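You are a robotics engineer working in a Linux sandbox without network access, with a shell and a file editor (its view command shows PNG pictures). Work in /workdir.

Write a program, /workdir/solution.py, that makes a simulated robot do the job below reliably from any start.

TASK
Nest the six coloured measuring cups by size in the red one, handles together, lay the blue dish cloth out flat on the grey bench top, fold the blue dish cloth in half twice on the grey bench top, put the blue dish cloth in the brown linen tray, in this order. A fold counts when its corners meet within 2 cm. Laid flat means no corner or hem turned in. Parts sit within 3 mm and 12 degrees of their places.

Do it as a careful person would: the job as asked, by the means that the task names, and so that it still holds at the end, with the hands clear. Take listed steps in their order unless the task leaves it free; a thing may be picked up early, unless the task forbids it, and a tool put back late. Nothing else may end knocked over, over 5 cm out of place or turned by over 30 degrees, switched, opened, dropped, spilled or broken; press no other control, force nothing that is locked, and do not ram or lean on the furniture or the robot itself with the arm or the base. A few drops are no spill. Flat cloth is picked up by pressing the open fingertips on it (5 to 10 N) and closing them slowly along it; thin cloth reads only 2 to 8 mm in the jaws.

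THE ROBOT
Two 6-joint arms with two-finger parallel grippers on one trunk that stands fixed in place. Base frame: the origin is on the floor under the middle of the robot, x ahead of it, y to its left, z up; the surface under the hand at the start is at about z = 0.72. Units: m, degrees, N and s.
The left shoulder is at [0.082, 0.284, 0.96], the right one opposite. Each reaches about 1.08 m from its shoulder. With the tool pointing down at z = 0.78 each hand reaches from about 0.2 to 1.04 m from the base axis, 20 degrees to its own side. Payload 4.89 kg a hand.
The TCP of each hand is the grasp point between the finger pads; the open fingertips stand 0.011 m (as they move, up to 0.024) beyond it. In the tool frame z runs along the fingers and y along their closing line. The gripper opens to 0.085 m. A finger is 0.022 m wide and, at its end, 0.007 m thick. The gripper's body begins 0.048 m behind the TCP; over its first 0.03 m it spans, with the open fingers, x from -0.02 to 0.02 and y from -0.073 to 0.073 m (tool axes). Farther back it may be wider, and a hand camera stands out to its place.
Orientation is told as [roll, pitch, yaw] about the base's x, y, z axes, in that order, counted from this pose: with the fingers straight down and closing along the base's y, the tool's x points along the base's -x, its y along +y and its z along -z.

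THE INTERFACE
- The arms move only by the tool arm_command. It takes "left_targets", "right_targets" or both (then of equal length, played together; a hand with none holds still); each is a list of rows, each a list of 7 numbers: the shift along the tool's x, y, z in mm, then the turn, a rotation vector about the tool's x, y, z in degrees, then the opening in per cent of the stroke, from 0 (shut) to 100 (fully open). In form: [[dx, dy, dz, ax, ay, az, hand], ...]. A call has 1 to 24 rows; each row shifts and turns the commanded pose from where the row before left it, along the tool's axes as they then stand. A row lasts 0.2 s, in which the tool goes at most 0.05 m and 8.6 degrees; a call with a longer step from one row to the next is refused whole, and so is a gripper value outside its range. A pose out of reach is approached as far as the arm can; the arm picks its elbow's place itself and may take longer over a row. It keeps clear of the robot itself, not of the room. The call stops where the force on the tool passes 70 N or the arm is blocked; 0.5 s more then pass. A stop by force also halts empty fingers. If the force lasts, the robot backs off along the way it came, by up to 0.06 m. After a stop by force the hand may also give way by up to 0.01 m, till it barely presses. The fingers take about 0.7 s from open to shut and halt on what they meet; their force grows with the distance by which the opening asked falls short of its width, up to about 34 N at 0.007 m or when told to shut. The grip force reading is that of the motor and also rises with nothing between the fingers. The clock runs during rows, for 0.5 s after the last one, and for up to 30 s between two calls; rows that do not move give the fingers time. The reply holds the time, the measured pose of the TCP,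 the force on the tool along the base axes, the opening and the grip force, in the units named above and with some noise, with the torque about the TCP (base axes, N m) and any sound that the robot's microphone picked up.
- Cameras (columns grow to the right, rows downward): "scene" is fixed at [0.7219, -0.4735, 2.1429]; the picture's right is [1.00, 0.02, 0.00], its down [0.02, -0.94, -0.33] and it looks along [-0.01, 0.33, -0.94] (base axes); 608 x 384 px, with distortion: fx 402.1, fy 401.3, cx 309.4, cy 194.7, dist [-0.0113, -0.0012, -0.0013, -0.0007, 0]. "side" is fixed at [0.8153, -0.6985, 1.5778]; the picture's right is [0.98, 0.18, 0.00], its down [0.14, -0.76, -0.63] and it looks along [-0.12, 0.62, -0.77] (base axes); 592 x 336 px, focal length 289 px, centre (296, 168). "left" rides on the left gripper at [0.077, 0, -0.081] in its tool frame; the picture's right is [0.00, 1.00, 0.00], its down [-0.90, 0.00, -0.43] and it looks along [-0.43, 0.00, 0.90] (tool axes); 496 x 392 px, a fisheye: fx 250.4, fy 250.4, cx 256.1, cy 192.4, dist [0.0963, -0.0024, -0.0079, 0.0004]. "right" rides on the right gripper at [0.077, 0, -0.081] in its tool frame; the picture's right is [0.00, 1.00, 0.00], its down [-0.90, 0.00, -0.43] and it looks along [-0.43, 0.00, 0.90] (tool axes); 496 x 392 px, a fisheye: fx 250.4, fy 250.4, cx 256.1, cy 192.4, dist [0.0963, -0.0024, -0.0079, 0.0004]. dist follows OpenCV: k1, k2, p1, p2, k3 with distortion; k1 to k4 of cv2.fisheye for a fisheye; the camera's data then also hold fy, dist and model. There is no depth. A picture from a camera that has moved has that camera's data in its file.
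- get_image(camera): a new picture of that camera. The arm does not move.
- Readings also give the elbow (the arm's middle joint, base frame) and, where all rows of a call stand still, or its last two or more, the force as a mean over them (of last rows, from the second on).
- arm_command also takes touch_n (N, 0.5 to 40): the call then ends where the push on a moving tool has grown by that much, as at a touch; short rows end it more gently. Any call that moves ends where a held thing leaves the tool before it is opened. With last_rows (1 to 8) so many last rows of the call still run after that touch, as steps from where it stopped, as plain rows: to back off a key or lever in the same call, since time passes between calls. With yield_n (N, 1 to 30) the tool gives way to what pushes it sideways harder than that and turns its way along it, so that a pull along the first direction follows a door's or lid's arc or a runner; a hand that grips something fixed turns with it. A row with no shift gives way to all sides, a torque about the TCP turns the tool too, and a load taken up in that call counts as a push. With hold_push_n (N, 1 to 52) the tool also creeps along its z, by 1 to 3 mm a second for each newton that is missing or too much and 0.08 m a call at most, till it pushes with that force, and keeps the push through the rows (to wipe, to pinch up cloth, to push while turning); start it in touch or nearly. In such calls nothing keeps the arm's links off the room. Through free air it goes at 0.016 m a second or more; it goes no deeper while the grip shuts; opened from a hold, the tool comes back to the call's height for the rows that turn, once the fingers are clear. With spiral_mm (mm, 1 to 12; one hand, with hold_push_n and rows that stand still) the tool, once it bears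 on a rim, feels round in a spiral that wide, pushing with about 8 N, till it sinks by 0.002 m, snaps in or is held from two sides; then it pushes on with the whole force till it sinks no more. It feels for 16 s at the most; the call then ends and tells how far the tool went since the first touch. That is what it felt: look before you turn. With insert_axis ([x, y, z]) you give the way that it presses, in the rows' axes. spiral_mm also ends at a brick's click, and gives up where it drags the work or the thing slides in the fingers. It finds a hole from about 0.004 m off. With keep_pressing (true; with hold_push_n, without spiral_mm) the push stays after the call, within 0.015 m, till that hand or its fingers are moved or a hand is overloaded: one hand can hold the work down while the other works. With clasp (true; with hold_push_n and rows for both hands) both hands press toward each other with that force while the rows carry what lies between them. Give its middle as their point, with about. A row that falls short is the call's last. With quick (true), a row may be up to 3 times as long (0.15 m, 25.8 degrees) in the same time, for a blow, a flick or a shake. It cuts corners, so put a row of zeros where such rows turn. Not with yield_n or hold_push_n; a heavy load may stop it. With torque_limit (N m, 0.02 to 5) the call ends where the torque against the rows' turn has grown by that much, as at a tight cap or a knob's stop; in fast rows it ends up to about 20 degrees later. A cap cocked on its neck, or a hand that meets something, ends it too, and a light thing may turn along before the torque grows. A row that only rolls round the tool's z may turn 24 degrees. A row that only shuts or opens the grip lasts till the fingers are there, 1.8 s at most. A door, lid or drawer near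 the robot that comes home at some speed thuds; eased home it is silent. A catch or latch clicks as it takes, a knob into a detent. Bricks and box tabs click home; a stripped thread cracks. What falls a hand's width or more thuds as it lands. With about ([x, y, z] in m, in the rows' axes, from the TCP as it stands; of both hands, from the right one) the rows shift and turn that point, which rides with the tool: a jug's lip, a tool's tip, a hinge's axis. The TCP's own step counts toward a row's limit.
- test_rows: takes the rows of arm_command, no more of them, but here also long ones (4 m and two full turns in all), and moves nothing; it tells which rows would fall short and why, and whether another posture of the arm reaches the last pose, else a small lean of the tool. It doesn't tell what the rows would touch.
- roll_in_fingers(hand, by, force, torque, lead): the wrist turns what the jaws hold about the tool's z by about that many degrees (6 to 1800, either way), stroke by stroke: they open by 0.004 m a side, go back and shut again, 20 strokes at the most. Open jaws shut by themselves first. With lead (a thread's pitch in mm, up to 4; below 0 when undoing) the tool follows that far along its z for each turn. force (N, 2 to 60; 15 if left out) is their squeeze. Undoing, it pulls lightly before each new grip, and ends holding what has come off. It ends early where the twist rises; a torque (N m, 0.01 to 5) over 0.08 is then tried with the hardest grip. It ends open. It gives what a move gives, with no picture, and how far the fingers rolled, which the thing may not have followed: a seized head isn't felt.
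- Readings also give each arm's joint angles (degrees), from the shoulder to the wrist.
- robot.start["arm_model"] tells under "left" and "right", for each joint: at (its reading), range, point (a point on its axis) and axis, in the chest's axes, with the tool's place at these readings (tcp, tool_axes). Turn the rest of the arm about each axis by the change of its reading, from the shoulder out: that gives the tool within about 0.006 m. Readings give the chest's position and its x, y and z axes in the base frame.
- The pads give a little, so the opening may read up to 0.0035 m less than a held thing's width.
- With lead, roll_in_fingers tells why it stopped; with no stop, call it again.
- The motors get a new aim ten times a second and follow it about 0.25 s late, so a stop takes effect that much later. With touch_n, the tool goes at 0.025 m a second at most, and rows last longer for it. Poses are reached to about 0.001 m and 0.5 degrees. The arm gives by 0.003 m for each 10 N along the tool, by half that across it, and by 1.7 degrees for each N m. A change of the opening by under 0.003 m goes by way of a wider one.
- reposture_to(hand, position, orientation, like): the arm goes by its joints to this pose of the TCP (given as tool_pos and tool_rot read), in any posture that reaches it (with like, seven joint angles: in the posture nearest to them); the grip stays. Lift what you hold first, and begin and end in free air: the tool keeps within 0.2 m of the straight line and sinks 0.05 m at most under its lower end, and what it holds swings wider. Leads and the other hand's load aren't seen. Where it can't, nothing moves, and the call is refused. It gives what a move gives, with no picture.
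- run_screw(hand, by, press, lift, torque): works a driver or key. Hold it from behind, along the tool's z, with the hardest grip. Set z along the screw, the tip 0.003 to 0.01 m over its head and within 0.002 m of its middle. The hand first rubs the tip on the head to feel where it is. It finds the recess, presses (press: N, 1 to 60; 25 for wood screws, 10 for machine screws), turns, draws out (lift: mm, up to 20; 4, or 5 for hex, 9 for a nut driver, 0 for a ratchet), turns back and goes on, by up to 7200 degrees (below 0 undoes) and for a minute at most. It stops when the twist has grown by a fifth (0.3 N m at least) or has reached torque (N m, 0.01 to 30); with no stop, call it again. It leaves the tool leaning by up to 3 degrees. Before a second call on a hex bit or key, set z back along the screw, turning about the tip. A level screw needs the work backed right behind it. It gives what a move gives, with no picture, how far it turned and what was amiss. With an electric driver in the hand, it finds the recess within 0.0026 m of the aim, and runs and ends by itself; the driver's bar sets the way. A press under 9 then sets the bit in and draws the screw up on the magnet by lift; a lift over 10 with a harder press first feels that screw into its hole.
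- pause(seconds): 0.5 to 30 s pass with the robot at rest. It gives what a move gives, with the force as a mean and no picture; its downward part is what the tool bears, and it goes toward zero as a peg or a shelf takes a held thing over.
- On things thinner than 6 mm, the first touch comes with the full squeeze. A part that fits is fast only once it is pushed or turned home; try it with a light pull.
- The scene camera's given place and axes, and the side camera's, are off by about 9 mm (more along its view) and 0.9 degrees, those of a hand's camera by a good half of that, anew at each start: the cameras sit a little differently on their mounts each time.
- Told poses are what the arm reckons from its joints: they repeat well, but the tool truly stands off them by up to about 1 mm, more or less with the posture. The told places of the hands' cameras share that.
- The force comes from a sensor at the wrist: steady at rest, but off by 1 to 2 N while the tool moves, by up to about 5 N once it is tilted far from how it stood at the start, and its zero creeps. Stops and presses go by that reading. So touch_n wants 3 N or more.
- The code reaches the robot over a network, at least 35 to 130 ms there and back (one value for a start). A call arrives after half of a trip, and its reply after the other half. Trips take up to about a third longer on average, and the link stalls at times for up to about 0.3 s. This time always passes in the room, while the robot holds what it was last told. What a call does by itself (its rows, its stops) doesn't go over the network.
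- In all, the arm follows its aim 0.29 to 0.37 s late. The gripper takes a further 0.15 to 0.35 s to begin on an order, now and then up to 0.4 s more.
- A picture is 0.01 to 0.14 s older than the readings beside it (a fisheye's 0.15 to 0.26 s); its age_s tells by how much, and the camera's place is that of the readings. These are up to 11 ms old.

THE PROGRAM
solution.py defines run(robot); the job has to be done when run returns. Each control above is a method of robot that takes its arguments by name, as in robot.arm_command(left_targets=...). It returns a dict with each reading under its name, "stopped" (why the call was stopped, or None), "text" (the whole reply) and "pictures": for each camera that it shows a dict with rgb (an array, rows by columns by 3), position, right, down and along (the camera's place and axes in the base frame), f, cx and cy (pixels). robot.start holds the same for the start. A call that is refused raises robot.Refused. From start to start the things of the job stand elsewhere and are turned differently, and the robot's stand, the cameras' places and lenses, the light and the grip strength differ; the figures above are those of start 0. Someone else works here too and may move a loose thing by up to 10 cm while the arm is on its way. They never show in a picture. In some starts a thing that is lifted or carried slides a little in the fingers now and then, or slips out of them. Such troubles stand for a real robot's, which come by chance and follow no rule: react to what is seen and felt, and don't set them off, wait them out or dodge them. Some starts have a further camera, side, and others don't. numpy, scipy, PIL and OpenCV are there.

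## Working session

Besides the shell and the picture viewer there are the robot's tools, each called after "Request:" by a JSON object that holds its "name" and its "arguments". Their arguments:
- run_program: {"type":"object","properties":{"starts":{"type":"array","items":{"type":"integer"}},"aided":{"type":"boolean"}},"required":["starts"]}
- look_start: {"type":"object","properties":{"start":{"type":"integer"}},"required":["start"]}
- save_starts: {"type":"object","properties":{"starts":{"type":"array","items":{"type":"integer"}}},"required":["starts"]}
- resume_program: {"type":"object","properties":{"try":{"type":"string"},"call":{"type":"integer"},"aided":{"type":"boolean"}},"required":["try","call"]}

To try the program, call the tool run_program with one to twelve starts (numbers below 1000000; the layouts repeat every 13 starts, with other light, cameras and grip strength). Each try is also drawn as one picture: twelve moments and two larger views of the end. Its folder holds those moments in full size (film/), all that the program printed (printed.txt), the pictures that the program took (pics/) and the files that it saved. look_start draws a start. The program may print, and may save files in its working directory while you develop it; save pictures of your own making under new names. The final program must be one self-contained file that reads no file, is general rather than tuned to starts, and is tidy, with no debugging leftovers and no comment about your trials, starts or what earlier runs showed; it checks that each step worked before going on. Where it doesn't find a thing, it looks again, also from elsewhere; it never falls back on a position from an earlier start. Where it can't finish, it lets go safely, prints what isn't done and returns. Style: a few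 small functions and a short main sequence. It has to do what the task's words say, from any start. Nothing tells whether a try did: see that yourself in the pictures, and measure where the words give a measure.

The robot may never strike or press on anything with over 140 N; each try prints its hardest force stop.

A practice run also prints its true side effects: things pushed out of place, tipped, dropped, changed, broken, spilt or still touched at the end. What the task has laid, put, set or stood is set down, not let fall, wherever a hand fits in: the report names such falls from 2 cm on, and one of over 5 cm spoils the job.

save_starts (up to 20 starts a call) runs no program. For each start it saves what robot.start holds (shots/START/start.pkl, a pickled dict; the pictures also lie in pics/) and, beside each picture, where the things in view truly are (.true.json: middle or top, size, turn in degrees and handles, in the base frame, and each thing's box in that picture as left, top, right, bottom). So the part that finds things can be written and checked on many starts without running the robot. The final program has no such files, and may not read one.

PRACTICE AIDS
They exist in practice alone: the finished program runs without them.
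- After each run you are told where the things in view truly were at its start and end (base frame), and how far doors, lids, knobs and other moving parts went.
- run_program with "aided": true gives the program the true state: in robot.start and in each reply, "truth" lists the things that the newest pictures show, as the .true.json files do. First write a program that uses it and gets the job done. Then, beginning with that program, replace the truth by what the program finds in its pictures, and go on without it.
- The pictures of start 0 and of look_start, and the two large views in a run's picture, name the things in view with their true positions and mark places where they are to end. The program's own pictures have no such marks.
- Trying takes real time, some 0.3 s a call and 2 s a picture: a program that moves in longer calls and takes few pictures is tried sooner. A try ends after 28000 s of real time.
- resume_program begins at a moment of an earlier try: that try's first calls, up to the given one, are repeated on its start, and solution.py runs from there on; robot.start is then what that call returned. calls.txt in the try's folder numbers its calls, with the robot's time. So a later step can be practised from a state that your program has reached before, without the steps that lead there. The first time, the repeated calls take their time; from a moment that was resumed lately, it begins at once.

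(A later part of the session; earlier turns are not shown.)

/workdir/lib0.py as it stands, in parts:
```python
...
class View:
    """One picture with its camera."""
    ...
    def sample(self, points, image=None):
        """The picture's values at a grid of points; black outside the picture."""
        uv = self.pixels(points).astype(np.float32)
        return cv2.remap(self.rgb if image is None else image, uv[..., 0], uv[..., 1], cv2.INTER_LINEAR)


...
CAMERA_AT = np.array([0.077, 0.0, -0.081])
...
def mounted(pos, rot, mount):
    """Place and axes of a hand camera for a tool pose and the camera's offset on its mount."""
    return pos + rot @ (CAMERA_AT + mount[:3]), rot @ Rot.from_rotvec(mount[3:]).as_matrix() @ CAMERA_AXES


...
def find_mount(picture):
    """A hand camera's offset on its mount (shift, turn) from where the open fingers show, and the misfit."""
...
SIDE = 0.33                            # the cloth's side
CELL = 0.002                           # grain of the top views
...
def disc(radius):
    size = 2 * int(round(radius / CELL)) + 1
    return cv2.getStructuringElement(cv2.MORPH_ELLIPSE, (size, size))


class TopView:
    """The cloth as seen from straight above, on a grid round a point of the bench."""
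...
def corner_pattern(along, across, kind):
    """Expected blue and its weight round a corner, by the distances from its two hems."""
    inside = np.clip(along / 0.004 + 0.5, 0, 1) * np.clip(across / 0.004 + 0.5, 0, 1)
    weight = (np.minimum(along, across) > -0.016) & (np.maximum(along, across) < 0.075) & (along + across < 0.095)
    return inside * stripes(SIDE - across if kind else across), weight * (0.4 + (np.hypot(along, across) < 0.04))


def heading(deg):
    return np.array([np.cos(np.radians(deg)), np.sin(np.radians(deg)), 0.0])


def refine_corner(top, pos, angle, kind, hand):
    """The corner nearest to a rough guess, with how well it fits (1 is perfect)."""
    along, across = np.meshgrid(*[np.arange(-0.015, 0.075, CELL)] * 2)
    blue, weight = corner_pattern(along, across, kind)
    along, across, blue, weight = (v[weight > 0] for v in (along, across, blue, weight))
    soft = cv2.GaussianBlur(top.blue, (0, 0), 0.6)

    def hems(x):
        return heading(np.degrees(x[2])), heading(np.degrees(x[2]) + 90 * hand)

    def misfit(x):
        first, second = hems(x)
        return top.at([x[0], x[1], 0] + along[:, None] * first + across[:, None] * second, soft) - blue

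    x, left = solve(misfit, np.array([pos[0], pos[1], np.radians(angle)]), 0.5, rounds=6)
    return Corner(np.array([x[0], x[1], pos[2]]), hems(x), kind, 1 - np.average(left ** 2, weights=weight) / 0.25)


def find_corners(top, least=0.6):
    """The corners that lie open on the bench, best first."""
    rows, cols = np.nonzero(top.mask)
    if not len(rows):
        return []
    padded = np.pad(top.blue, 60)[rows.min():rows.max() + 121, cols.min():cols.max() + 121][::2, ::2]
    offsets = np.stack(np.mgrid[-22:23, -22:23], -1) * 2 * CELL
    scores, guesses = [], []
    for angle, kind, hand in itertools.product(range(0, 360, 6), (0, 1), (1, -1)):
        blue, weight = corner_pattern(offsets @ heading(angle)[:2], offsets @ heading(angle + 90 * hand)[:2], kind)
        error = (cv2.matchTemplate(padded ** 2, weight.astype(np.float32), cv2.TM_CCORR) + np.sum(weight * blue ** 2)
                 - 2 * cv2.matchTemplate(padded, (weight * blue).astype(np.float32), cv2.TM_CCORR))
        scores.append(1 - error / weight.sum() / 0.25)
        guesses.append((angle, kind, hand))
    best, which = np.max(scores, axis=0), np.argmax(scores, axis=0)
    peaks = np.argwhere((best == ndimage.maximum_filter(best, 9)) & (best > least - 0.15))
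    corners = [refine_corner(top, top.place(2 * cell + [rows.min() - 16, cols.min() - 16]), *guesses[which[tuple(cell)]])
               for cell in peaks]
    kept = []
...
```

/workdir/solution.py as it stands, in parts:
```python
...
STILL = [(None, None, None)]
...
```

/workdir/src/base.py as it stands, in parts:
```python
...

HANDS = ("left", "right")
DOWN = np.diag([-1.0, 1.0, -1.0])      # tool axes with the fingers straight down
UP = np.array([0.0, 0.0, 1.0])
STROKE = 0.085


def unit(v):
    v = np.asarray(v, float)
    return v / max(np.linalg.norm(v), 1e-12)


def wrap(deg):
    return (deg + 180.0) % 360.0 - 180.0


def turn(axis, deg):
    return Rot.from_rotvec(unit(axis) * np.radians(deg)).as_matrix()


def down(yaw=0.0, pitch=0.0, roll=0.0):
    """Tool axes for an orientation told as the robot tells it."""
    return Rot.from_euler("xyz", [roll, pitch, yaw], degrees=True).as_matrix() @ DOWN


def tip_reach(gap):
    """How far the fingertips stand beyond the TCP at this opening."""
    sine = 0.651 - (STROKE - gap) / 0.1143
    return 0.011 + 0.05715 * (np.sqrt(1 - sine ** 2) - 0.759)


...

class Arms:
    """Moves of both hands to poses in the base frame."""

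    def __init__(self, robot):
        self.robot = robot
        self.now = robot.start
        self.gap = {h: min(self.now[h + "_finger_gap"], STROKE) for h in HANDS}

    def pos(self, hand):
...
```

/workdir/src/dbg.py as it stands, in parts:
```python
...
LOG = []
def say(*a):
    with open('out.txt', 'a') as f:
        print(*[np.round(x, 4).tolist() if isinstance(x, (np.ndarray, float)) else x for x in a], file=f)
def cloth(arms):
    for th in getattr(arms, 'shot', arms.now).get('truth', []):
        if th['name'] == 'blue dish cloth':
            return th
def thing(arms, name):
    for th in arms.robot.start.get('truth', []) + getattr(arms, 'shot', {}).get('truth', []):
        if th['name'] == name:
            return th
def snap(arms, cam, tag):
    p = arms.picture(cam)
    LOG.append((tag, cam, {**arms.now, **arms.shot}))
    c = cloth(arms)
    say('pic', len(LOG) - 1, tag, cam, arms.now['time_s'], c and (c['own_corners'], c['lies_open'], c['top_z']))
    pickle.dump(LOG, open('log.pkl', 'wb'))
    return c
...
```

View /workdir/view/a.png

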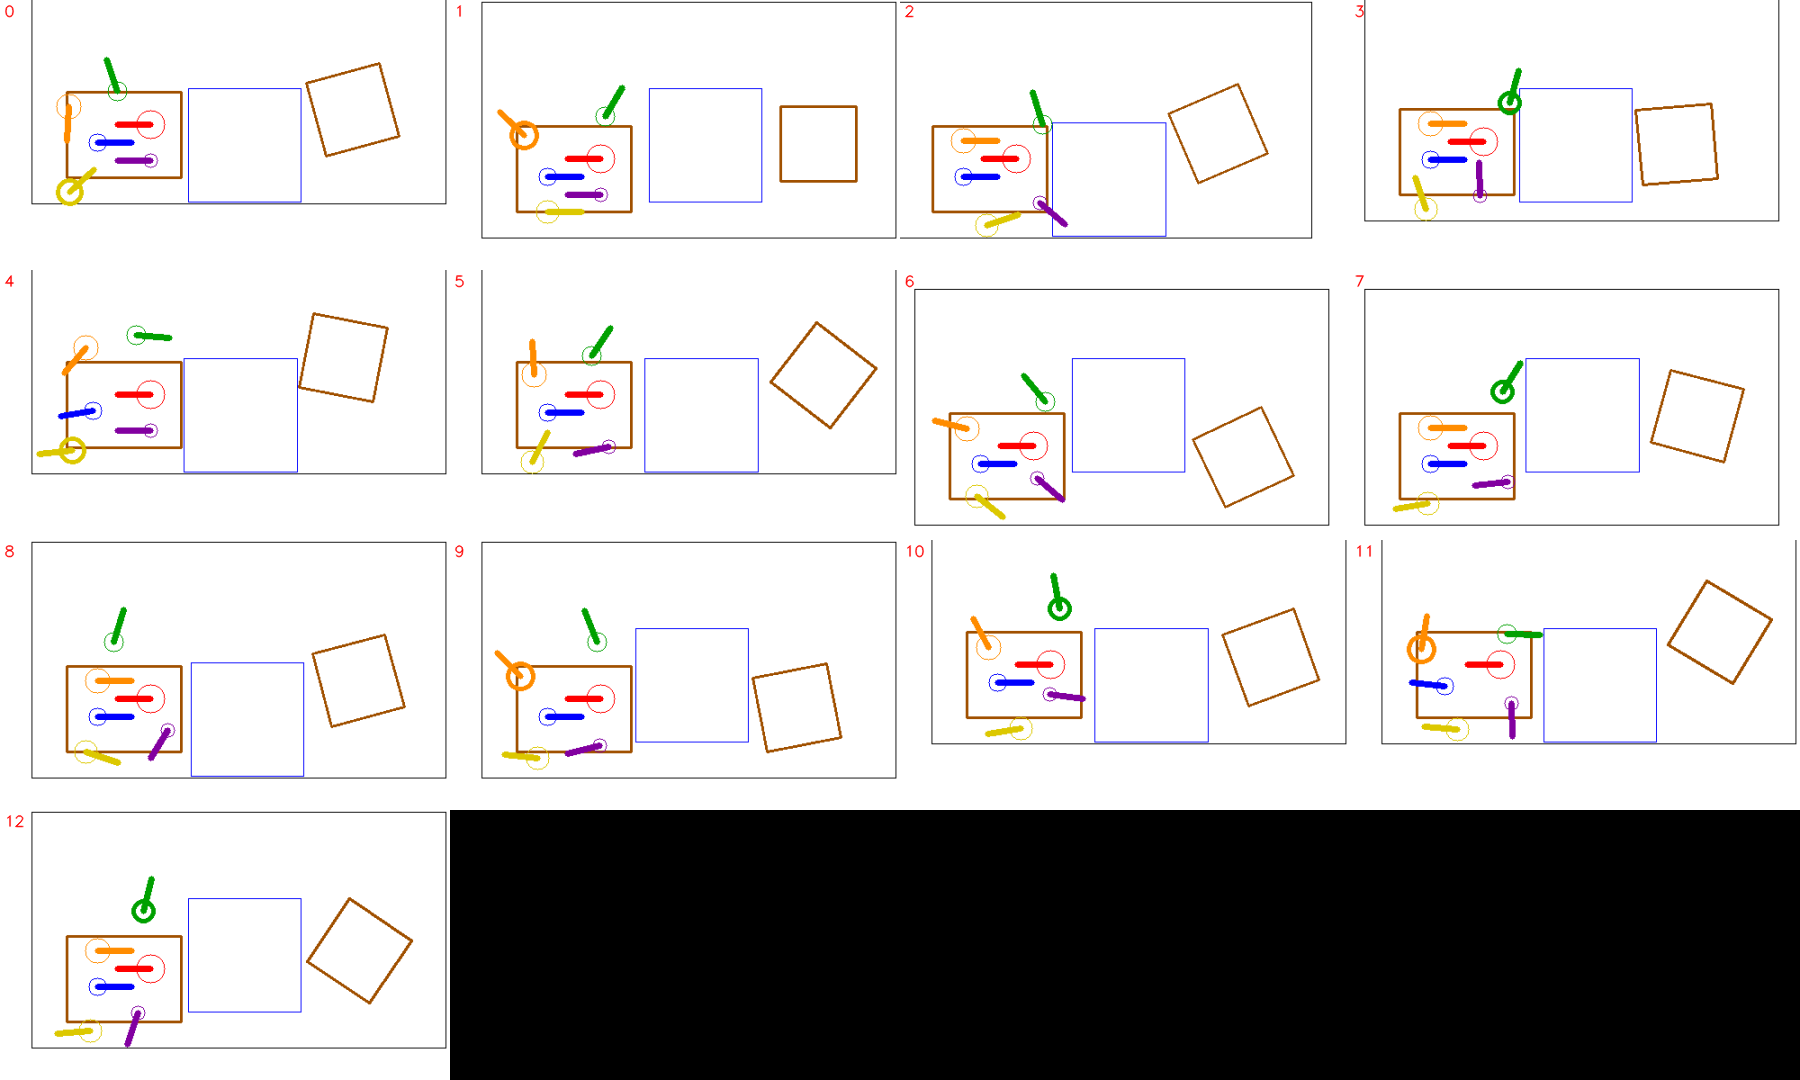

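```bash
cd /workdir && python - <<'EOF'
s=open('src/base.py').read()
a=s.index("class Arms:")
s=s[:a]+'''def heading(deg):
    return np.array([np.cos(np.radians(deg)), np.sin(np.radians(deg)), 0.0])


def bearing(v):
    return np.degrees(np.arctan2(v[1], v[0]))


def level(v):
    return np.array([v[0], v[1], 0.0])


def swing_twist(start, end):
    """The turn between two tool orientations: a tilt of the tool's z (rotation vector), then a roll (degrees)."""
    relative = start.T @ end
    axis = np.cross(UP, relative[:, 2])
    swing = unit(axis) * np.arctan2(np.linalg.norm(axis), relative[2, 2])
    return swing, bearing((Rot.from_rotvec(-swing).as_matrix() @ relative)[:, 0])


class Arms:
    """Moves of both hands to poses in the base frame."""

    def __init__(self, robot):
        self.robot = robot
        self.now = robot.start
        self.gap = {h: min(self.now[h + "_finger_gap"], STROKE) for h in HANDS}

    def pos(self, hand):
        return np.array(self.now[hand + "_tool_pos"], float)

    def rot(self, hand):
        roll, pitch, yaw = self.now[hand + "_tool_rot"]
        return down(yaw, pitch, roll)

    def force(self, hand):
        return np.array(self.now.get(hand + "_mean force", self.now[hand + "_force"]), float)

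    def width(self, hand):
        return self.now[hand + "_finger_gap"]

    def rows(self, paths, step, spin):
        """Rows that take each hand through its (position, axes, gap) waypoints, in step with the other."""
        state = {h: (self.pos(h), self.rot(h), self.gap[h]) for h in paths}
        wound = {h: self.now[h + "_joint angles"][-1] for h in paths}
        rows = {h: [] for h in paths}
        for k in range(max(len(path) for path in paths.values())):
            legs, count = {}, 1
            for h, path in paths.items():
                p0, r0, _ = state[h]
                state[h] = [old if new is None else new for old, new in zip(state[h], (path[k:] + STILL)[0])]
                p1, r1, gap = state[h]
                swing, twist = swing_twist(r0, r1)
                if abs(wound[h] + twist) > WRIST_PLAY and abs(twist) > 30:
                    twist -= np.copysign(360, twist)
                wound[h] += twist
                legs[h] = (np.subtract(p1, p0), r0, swing, twist, gap)
                count = max(count, int(np.ceil(max(np.linalg.norm(legs[h][0]) / step,
                                                   np.hypot(np.degrees(np.linalg.norm(swing)), twist) / spin))))
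            for h, (shift, r0, swing, twist, gap) in legs.items():
                axes = [r0 @ Rot.from_rotvec(swing * t).as_matrix() @ turn(UP, twist * t)
                        for t in np.linspace(0, 1, count + 1)]
                for a, b in zip(axes, axes[1:]):
                    row = [*(a.T @ shift * 1000 / count), *Rot.from_matrix(a.T @ b).as_rotvec(degrees=True),
                           np.clip(gap / STROKE * 100, 0, 100)]
                    rows[h].append([round(float(v), 4) for v in row])
        return rows

    def move(self, paths, step=0.045, spin=8.4, **options):
        """Plays the waypoints; returns why the robot stopped, or None."""
        rows = self.rows(paths, step, spin)
        for first in range(0, len(next(iter(rows.values()))), 24):
            part = {h: r[first:first + 24] for h, r in rows.items()}
            self.now = self.robot.arm_command(**{h + "_targets": r for h, r in part.items()}, **options)
            self.gap.update({h: r[-1][6] / 100 * STROKE for h, r in part.items()})
            if self.now["stopped"]:
                break
        return self.now["stopped"]

    def go(self, hand, pos=None, rot=None, gap=None, **options):
        return self.move({hand: [(pos, rot, gap)]}, **options)

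    def picture(self, camera):
        self.shot = self.robot.get_image(camera=camera)
        return self.shot["pictures"][camera]
'''
s=s.replace("STROKE = 0.085\n","STROKE = 0.085\nSTILL = [(None, None, None)]          # a waypoint that keeps position, axes and gap\nWRIST_PLAY = 300.0                     # how far the last joint may be wound, in degrees\n")
open('src/base.py','w').write(s)
s=open('src/cloth_see.py').read()
s=s.replace('''def heading(deg):
    return np.array([np.cos(np.radians(deg)), np.sin(np.radians(deg)), 0.0])


''','')
s=s.replace("np.minimum(along, across) > -0.016","np.minimum(along, across) > -0.028").replace("np.arange(-0.015, 0.075, CELL)","np.arange(-0.027, 0.075, CELL)")
s+='''

def find_tips(top):
    """The points where the cloth's outline sticks out, as (place, direction into the cloth, bluntness)."""
    outline = max(cv2.findContours(top.mask.astype(np.uint8), cv2.RETR_EXTERNAL, cv2.CHAIN_APPROX_NONE)[0], key=len)
    cells = outline[:, 0, ::-1]
    window = disc(0.05).astype(np.float32)
    cover = cv2.filter2D(top.mask.astype(np.float32), -1, window / window.sum())[cells[:, 0], cells[:, 1]]
    tips = []
    for i in np.argsort(cover):
        place = top.place(cells[i])
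        if cover[i] < 0.52 and all(np.linalg.norm(place - tip[0]) > 0.06 for tip in tips):
            near = top.body[np.linalg.norm(top.body - place, axis=1) < 0.055]
            tips.append((place, unit(near.mean(axis=0) - place), cover[i]))
    return tips
'''
open('src/cloth_see.py','w').write(s)
EOF
cat > src/reach.py <<'EOF'


ARM_BASE = {"left": np.array([0.06, 0.42, 0.96]), "right": np.array([0.06, -0.42, 0.96])}
OUTWARD = {"left": 1.0, "right": -1.0}
FULL_STRETCH = 0.805                   # shoulder to first wrist joint, elbow still a little bent
HAND_BALLS = np.array([[0, 0.03, -0.01, 0.016], [0, -0.03, -0.01, 0.016], [0, 0.042, -0.055, 0.026],   # centre, radius
                       [0, -0.042, -0.055, 0.026], [0, 0, -0.11, 0.045], [0, 0, -0.175, 0.048],
                       [0, 0, -0.242, 0.07], [0.077, 0, -0.09, 0.032]])


def first_wrist(hand, pos, rot):
    """The first wrist joint seen from the shoulder, and the arm's heading, with the tool at this pose."""
    wrist = np.asarray(pos) - 0.242 * rot[:, 2] - ARM_BASE[hand]
    swing = np.degrees(np.arcsin(min(0.134 / np.hypot(*wrist[:2]), 1.0)))
    ahead = heading(bearing(wrist) + OUTWARD[hand] * swing)
    return wrist - 0.1 * unit(np.cross(rot[:, 2], np.cross(UP, ahead))), ahead


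def stretch(hand, pos, rot):
    joint, ahead = first_wrist(hand, pos, rot)
    return np.hypot(joint @ ahead, joint[2])


def reaches(hand, pos, rot):
    return stretch(hand, pos, rot) < FULL_STRETCH


def leaned(hand, pos, rot, axis=None, most=60):
    """The orientation nearest to rot, leaned outward (about axis, if given) as far as the arm needs to reach pos."""
    outward = np.cross(unit(level(np.asarray(pos) - ARM_BASE[hand])), UP)
    axis = outward if axis is None else axis * np.sign(axis @ outward)
    for angle in range(0, most + 1, 2):
        tilted = turn(axis, angle) @ rot
        if reaches(hand, pos, tilted):
            break
    return tilted


def arm_balls(hand, pos, rot):
    """Balls (centre and radius) that cover the hand, the wrist and the forearm."""
    joint, ahead = first_wrist(hand, pos, rot)
    inline = (joint @ ahead) * ahead + joint[2] * UP
    span = np.linalg.norm(inline)
    along = (0.425 ** 2 - 0.392 ** 2 + span ** 2) / (2 * span)
    rise = unit(np.cross(inline, np.cross(UP, ahead))) * np.sqrt(max(0.425 ** 2 - along ** 2, 0))
    links = np.vstack([joint, np.linspace(inline, inline * along / span + rise, 6)]) + ARM_BASE[hand]
    return np.r_[np.c_[pos + HAND_BALLS[:, :3] @ rot.T, HAND_BALLS[:, 3]], np.c_[links, np.full(7, 0.065)]]


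def room_between(poses):
    """The least distance between the two arms at these tool poses."""
    a, b = (arm_balls(h, *poses[h][:2]) for h in HANDS)
    return np.min(np.linalg.norm(a[:, None, :3] - b[:, :3], axis=2) - a[:, 3:] - b[:, 3])
EOF
cat > src/eyes.py <<'EOF'


PARK = {"left": np.array([0.52, 0.40, 1.0]), "right": np.array([0.52, -0.40, 1.0])}
SIGHT = np.array([-0.14, 0.0, 0.99])   # the middle of what a hand camera sees past its fingers, in tool axes


def other(hand):
    return HANDS[hand == "left"]


class Rig(Arms):
    """The arms with their hand cameras."""

    def __init__(self, robot):
        super().__init__(robot)
        self.mount = {h: find_mount(robot.start["pictures"][h]) for h in HANDS}

    def view(self, hand):
        """A new picture of a hand's camera, placed by the best mount found so far."""
        picture = self.picture(hand)
        if self.mount[hand][1] > 0.22 and self.width(hand) > STROKE - 0.0003:
            self.mount[hand] = min(self.mount[hand], find_mount(picture), key=lambda found: found[1])
        view = View(picture)
        view.pos, view.axes = mounted(self.pos(hand), self.rot(hand), self.mount[hand][0])
        return view

    def look(self, hand, target, distance, yaw=0.0, park=True):
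        """Looks at a point from as straight above as the arm reaches; the other hand gets out of the way."""
        axis = np.cross(unit(level(target - ARM_BASE[hand])), UP)
        for lean in range(0, 50, 2):
            rot = turn(axis, lean) @ down(yaw) @ turn([0, 1, 0], 8)
            pos = target - rot @ (distance * SIGHT + CAMERA_AT)
            if reaches(hand, pos, rot):
                break
        paths = {hand: [(pos, rot, STROKE)] + STILL * 2}
        if park:
            paths[other(hand)] = [(PARK[other(hand)], down(), None)]
        self.move(paths)
        return self.view(hand)
EOF
cat > src/cloth_do.py <<'EOF'


# A pinch: where the fingers meet, the way from the outer to the inner finger, the gap to start from,
# the way that the cloth's body lies (for a corner), and how promising it is.
Grip = namedtuple("Grip", "pos inward gap body worth")
PINCH_GAP = 0.05


def corner_grip(corner, hem):
    """A pinch that closes along one hem of a corner."""
    along, body = corner.hems[hem], corner.hems[1 - hem]
    return Grip(corner.pos + (0.006 + PINCH_GAP) * along + 0.008 * body, along, PINCH_GAP, body, corner.fit)


def tip_grip(place, inward, bluntness):
    return Grip(place + 0.03 * inward, inward, 0.044, None, 1.05 - bluntness)


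def start_of(grip):
    """Where the TCP begins a pinch: a corner is drawn in towards the inner finger, which stays in place."""
    return grip.pos - grip.inward * grip.gap / 2 * (grip.body is not None)


def pinch_axes(hand, grip, final_yaw=0.0):
    """Tool axes for a pinch, such that the hand has the final yaw once the cloth is spanned along y."""
    yaw = bearing(grip.inward) + 90 * OUTWARD[hand] + final_yaw
    if grip.body is None:
        yaw = wrap(2 * yaw) / 2
    return leaned(hand, grip.pos + 0.06 * UP, down(yaw), grip.inward, 24)


def tip_pose(place, rot, gap, height=0.0):
    """The TCP's position with the fingertips' lowest edge that high over a place."""
    return place + (height + 0.011 * abs(rot[2, 0])) * UP - tip_reach(gap) * rot[:, 2]


def pinch(rig, grips, axes, force=7):
    """Presses the open fingertips on the cloth and closes them; tells whether each hand has caught it."""
    rig.move({h: [(tip_pose(start_of(g), axes[h], g.gap, 0.10), axes[h], g.gap),
                  (tip_pose(start_of(g), axes[h], g.gap, 0.006), None, None)] for h, g in grips.items()})
    paths = {}
    for h, g in grips.items():
        shift = g.pos - start_of(g)
        paths[h] = STILL * 3 + [(rig.pos(h) + shift * np.clip((i - 1) / 8, 0, 1), None, g.gap * max(1 - i / 8, 0))
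                                for i in range(1, 10)] + STILL
    rig.move(paths, hold_push_n=force)
    say('pinch', {h: (rig.width(h), rig.pos(h).tolist(), rig.force(h).tolist()) for h in grips}, rig.now['time_s'], rig.now['stopped'])
    return {h: rig.width(h) > 0.0006 for h in grips}


def spread_open(rig, grips, force=3):
    """Opens the pinches while pressing lightly, so that the outer fingers smooth the corners out."""
    paths = {}
    for h in grips:
        out = rig.rot(h)[:, 1] * np.sign(rig.rot(h)[1, 1]) * OUTWARD[h] * PINCH_GAP / 2
        paths[h] = STILL * 2 + [(rig.pos(h) + out * np.clip((i - 1) / 6, 0, 1), None, PINCH_GAP * min(i / 6, 1))
                                for i in range(1, 8)]
    rig.move(paths, hold_push_n=force)
    rig.move({h: [(rig.pos(h) + 0.09 * UP, None, None)] for h in grips})


def usable(hand, grip, bench):
    """Whether a hand can make this pinch, on the bench top and clear of the tray."""
    rot = pinch_axes(hand, grip)
    fingers = [start_of(grip) + s * grip.inward * (grip.gap / 2 + 0.007) + t * np.cross(UP, grip.inward)
               for s in (-1, 1) for t in (-0.011, 0.011)]
    return reaches(hand, grip.pos + 0.06 * UP, rot) and all(bench.free(p) > 0.001 for p in fingers)


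def corner_pairs(corners):
    """Pairs of pinches on two corners that look like the ends of one hem."""
    for a, b in itertools.permutations(corners, 2):
        way, span = unit(b.pos - a.pos), np.linalg.norm(b.pos - a.pos)
        for hem in (0, 1):
            straight = min(a.hems[hem] @ way, -b.hems[hem] @ way)
            if 0.2 < span < SIDE + 0.02 and straight > 0.6 and a.hems[1 - hem] @ b.hems[1 - hem] > 0:
                worth = 0.4 + 0.2 * straight + 0.1 * ((a.kind == b.kind) == (hem == 0))
                yield {"left": corner_grip(a, hem), "right": corner_grip(b, hem)}, worth


def choose_grips(top, corners, bench, held):
    """The most promising two pinches for opening the cloth further; held are the places last let go of."""
    tips = [tip_grip(*tip) for tip in find_tips(top)]
    tips += [Grip(c.pos + 0.022 * (c.hems[0] + c.hems[1]), unit(c.hems[0] + c.hems[1]), 0.044, None, c.fit)
             for c in corners]
    pairs = list(corner_pairs(corners)) + [({"left": a, "right": b}, 0) for a, b in itertools.permutations(tips, 2)]

    def promise(pair):
        grips, worth = pair
        apart = grips["left"].pos - grips["right"].pos
        again = sum(np.linalg.norm(g.pos - p) < 0.09 for g in grips.values() for p in held)
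        return (worth + sum(g.worth for g in grips.values()) - 0.25 * again + 0.1 * unit(apart)[1]
                + min(np.linalg.norm(apart), 0.24) - 5 * max(np.linalg.norm(apart) - SIDE, 0))

    for grips, _ in sorted(pairs, key=promise, reverse=True):
        if (grips["left"].pos[1] > grips["right"].pos[1] and all(usable(h, g, bench) for h, g in grips.items())
                and room_between({h: (g.pos, pinch_axes(h, g)) for h, g in grips.items()}) > 0.01):
            return grips


def both(bench, x, height, span, pitch=0.0, gap=None):
    """A waypoint for each hand, side by side over the lane with the fingertips at x and that high."""
    points = {}
    for h in HANDS:
        tip = np.array([x, bench.lane + OUTWARD[h] * span / 2, bench.z + height])
        rot = down(0, pitch)
        for _ in range(2):
            rot = leaned(h, tip - 0.024 * rot[:, 2], down(0, pitch), np.array([0.0, 1.0, 0.0]))
        points[h] = (tip - 0.024 * rot[:, 2], rot, gap)
    return points


def together(*points):
    return {h: [p[h] for p in points] for h in HANDS}


def pull_taut(rig, most):
    """Parts the hands until the cloth between them is taut; gives their distance."""
    span = rig.pos("left")[1] - rig.pos("right")[1]
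    if span < most - 0.005:
        stopped = rig.move({h: [(rig.pos(h) + [0, OUTWARD[h] * (most - span) / 2, 0], None, None)] for h in HANDS},
                           step=0.003, touch_n=3)
        span = rig.pos("left")[1] - rig.pos("right")[1]
        say('taut', span, stopped, rig.force('left'), rig.force('right'))
        span -= 0.012 * bool(stopped)
    return span
EOF
cat > src/exp5.py <<'EOF'
class Bench:
    def __init__(self, rig):
        b = thing(rig, 'grey bench top')['top']; self.z = 0.72; self.edge = b[0] - 0.345
        tr = thing(rig, 'linen tray'); a = np.radians(tr['yaw'])
        self.tray, self.tray_yaw = np.array(tr['top']), tr['yaw']
        self.board = b[1] + 0.1675 if thing(rig, 'drying board') is None else thing(rig, 'drying board')['centre'][1] - 0.1675
        self.lane = (self.board + tr['top'][1] + 0.11 * (abs(np.cos(a)) + abs(np.sin(a)))) / 2
    def free(self, p):
        d = p - self.tray
        return min(max(abs(d @ heading(self.tray_yaw)), abs(d @ heading(self.tray_yaw + 90))) - 0.11, p[0] - self.edge + 0.012)
def sides(c):
    oc = np.array(c['own_corners'])
    return np.round(np.linalg.norm(oc - np.roll(oc, 1, 0), axis=1), 3)
def see(rig, bench, x, tag):
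    mid = np.array([x, bench.lane, bench.z + 0.001])
    v = rig.look('right', mid, 0.5)
    top = TopView(v, mid); cs = find_corners(top, 0.8)
    im = draw(v, top, cs); c = cloth(rig)
    say('SEE', tag, rig.now['time_s'], 'open', c['lies_open'], sides(c), c['own_corners'], 'area', top.area / SIDE ** 2, [(k.kind, round(float(k.fit), 2), k.pos[:2].round(3).tolist()) for k in cs])
    return top, cs, im
def lay(rig, bench, grips, away, var):
    exact = grips['left'].body is not None
    span = min(np.linalg.norm(grips['left'].pos - grips['right'].pos), 0.28)
    e = bench.edge
    up = {h: (rig.pos(h) + 0.12 * UP, None, None) for h in HANDS}
    x = e + 0.05 if away else 0.88
    rig.move(together(up, both(bench, x, 0.37 if exact else 0.42, span - 0.01)), step=0.04)
    span = pull_taut(rig, 0.235 if exact else 0.28)
    if 'side' in rig.robot.start['pictures']: snap(rig, 'side', 'hang')
    if away:
        far = max(e + 0.335, 0.84)
        if exact:
            rig.move(together(both(bench, e - 0.04, 0.36, span), both(bench, e - 0.04, 0.27, span), both(bench, e + 0.12, 0.19, span), both(bench, far - 0.06, 0.05, span), both(bench, far, 0.006, span)), step=0.035)
        else:
            rig.move(together(both(bench, e - 0.05, 0.42, span), both(bench, e - 0.05, 0.25, span), both(bench, e + 0.12, 0.13, span), both(bench, e + 0.46, 0.05, span), both(bench, e + 0.36, 0.03, span)), step=0.04)
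    else:
        near = max(e + 0.02, 0.50)
        if var == 0:
            rig.move(together(both(bench, x, 0.34, span), both(bench, near + 0.08, 0.08, span), both(bench, near, 0.006, span)), step=0.03)
        elif var == 1:
            rig.move(together(both(bench, x + 0.06, 0.36, span), both(bench, x + 0.06, 0.36, span)))
            rig.move(together(both(bench, x - 0.06, 0.33, span), both(bench, near + 0.12, 0.12, span)), step=0.12, spin=20, quick=True)
            rig.move(together(both(bench, near + 0.05, 0.05, span), both(bench, near, 0.006, span)), step=0.03)
        else:
            rig.move(together(both(bench, x + 0.08, 0.36, span), both(bench, x - 0.1, 0.28, span), both(bench, near + 0.08, 0.12, span), both(bench, near, 0.006, span)), step=0.049)
    say('laid', away, exact, var, span, [rig.width(h) for h in HANDS])
    held = [level(rig.pos(h)) + bench.z * UP for h in HANDS]
    if exact:
        spread_open(rig, grips)
    else:
        rig.move({h: [(None, None, 0.045), (rig.pos(h) + 0.09 * UP, None, None)] for h in HANDS})
    return held
def run(robot):
    t0 = time.time()
    rig = Rig(robot); bench = Bench(rig)
    var = int(robot.start['left_tool_pos'][0] * 1e4) % 3
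    say('edge', bench.edge, 'lane', bench.lane, rig.mount)
    held = []; x = max(bench.edge + 0.2, 0.65)
    for n in range(5):
        top, cs, im = see(rig, bench, x, n)
        grips = choose_grips(top, cs, bench, held) if n < 4 else None
        mark(im, top, grips, 'p%d' % n)
        if grips is None or sides(cloth(rig)).min() > 0.322 and n > 2: break
        ok = pinch(rig, grips, {h: pinch_axes(h, g) for h, g in grips.items()})
        if not all(ok.values()):
            rig.move({h: [(None, None, 0.045), (rig.pos(h) + 0.09 * UP, None, None)] for h in HANDS})
            held = [grips[h].pos for h in HANDS if not ok[h]]
            continue
        g = grips['left']
        away = True if g.body is None else np.cross(g.inward, g.body)[2] < 0
        held = lay(rig, bench, grips, away, var)
    print(round(time.time() - t0))
EOF
cat >> src/dbg.py <<'EOF'
def draw(v, top, cs):
    im = v.sample(top.points)[:, :, ::-1].copy()
    px = lambda q: tuple(int(round(a)) for a in ((q - top.origin)[1::-1] / CELL))
    for k in cs:
        for h, col in zip(k.hems, ((0, 255, 0), (255, 0, 255))): cv2.line(im, px(k.pos), px(k.pos + 0.03 * h), col, 1)
        cv2.putText(im, '%d:%d' % (k.kind, k.fit * 100), px(k.pos), 0, 0.35, (0, 0, 0), 1)
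    c = cloth(RIG[0])
    for k in (c['own_corners'] if c else []): cv2.circle(im, px(np.array(k)), 2, (0, 0, 255), -1)
    return im
NPIC = [0]
def mark(im, top, grips, tag):
    px = lambda q: tuple(int(round(a)) for a in ((q - top.origin)[1::-1] / CELL))
    for h, g in (grips or {}).items():
        s = start_of(g); cv2.line(im, px(s - g.inward * g.gap / 2), px(s + g.inward * g.gap / 2), (0, 255, 255) if h == 'left' else (0, 128, 255), 2)
    cv2.imwrite('top_%02d_%s.png' % (NPIC[0], tag), im[20:-20, 20:-20]); NPIC[0] += 1
RIG = []
_view = Rig.view
def _logged(self, hand):
    RIG[:] = [self]
    v = _view(self, hand)
    LOG.append(('view', hand, {**self.now, **self.shot, 'mount': self.mount[hand]}))
    pickle.dump(LOG, open('log.pkl', 'wb'))
    return v
Rig.view = _logged
EOF
cat > mk.sh <<'EOF'
#!/bin/bash
# mk.sh extra files...  -> solution.py ; lib0.py
cd /workdir
CORE="src/base.py src/cam.py src/reach.py src/calib.py src/eyes.py src/cloth_see.py src/cloth_do.py"
cat $CORE > lib0.py
cat $CORE "$@" > solution.py
python -c "import ast;ast.parse(open('solution.py').read())"
EOF
chmod +x mk.sh; ./mk.sh src/dbg.py src/exp5.py
python - <<'EOF'
import pickle,numpy as np
L=pickle.load(open('/workdir/runs/006_start7/log.pkl','rb'))
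for t,c,r in L[2:8]: print(c,r[c+'_tool_rot'],r[c+'_joint angles'])
import sys; sys.path.insert(0,'/workdir')
from lib0 import *
print(swing_twist(down(0),down(30)))
r=L[2][2]
for h in HANDS:
    ro=r[h+'_tool_rot']; print(arm_balls(h,np.array(r[h+'_tool_pos']),down(ro[2],ro[1],ro[0]))[-1],r[h+'_elbow'])
EOF
```

```text
right [-0.2, 0.3, 6.4] [7.6, 43.6, 0.0, 81.2, 124.5, 90.2, 1.2]
right [-0.1, 0.0, 6.4] [6.9, 43.4, 0.0, 79.3, 122.7, 90.1, 0.5]
left [0.2, -0.3, -1.0] [25.8, 24.7, 0.0, 115.4, 140.3, 90.3, 24.8]
left [0.2, -0.3, -1.0] [25.3, 22.2, 0.0, 116.9, 139.3, 90.3, 24.3]
right [-1.7, -0.1, 88.8] [13.0, 17.4, 0.0, 128.4, 147.4, 90.3, -75.8]
right [-1.7, -0.1, 88.8] [12.1, 14.6, 0.0, 129.6, 145.9, 90.3, -76.7]
(array([0., 0., 0.]), np.float64(-29.999999999999996))
[0.13489452 0.42226686 1.37834277 0.065     ] [0.135, 0.415, 1.3782]
[ 0.35033923 -0.38117905  1.26793029  0.065     ] [0.3492, -0.3738, 1.2679]
```

```bash
cd /workdir && python - <<'EOF'
s=open('src/base.py').read()
s=s.replace('wound = {h: self.now[h + "_joint angles"][-1] for h in paths}','wound = {h: -OUTWARD[h] * self.now[h + "_joint angles"][-1] for h in paths}')
s=s.replace('HANDS = ("left", "right")\n','HANDS = ("left", "right")\nOUTWARD = {"left": 1.0, "right": -1.0}\n')
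open('src/base.py','w').write(s)
s=open('src/reach.py').read()
s=s.replace('OUTWARD = {"left": 1.0, "right": -1.0}\n','')
open('src/reach.py','w').write(s)
EOF
./mk.sh src/dbg.py src/exp5.py
cat > tops.py <<'EOF'
import sys,glob,cv2,numpy as np
# tops.py OUT SCALE pattern rundirs : one row per run
out,scale,pat=sys.argv[1],float(sys.argv[2]),sys.argv[3]
rows=[]
for d in sys.argv[4:]:
    fs=sorted(f for p in pat.split(',') for f in glob.glob(d+'/top_*_'+p+'.png')); r=[]
    for f in fs:
        im=cv2.resize(cv2.imread(f),(int(281*scale),)*2,interpolation=cv2.INTER_AREA)
        cv2.putText(im,d.split('start')[-1]+' '+f.split('top_')[-1][:-4],(2,12),0,0.42,(0,0,255),1); r.append(im)
    if r: rows.append(np.hstack(r))
W=1900; lines=[]
for r in rows:
    for k in range(0,r.shape[1],W//r.shape[0]*r.shape[0]):
        part=r[:,k:k+W//r.shape[0]*r.shape[0]]
        if lines and lines[-1].shape[1]+part.shape[1]+8<=W and k==0: lines[-1]=np.hstack([lines[-1],np.full((part.shape[0],8,3),255,np.uint8),part])
        else: lines.append(part)
w=max(l.shape[1] for l in lines)
cv2.imwrite(out,np.vstack([np.pad(l,((0,2),(0,w-l.shape[1]),(0,0))) for l in lines]))
EOF
```

```text
(no output)
```

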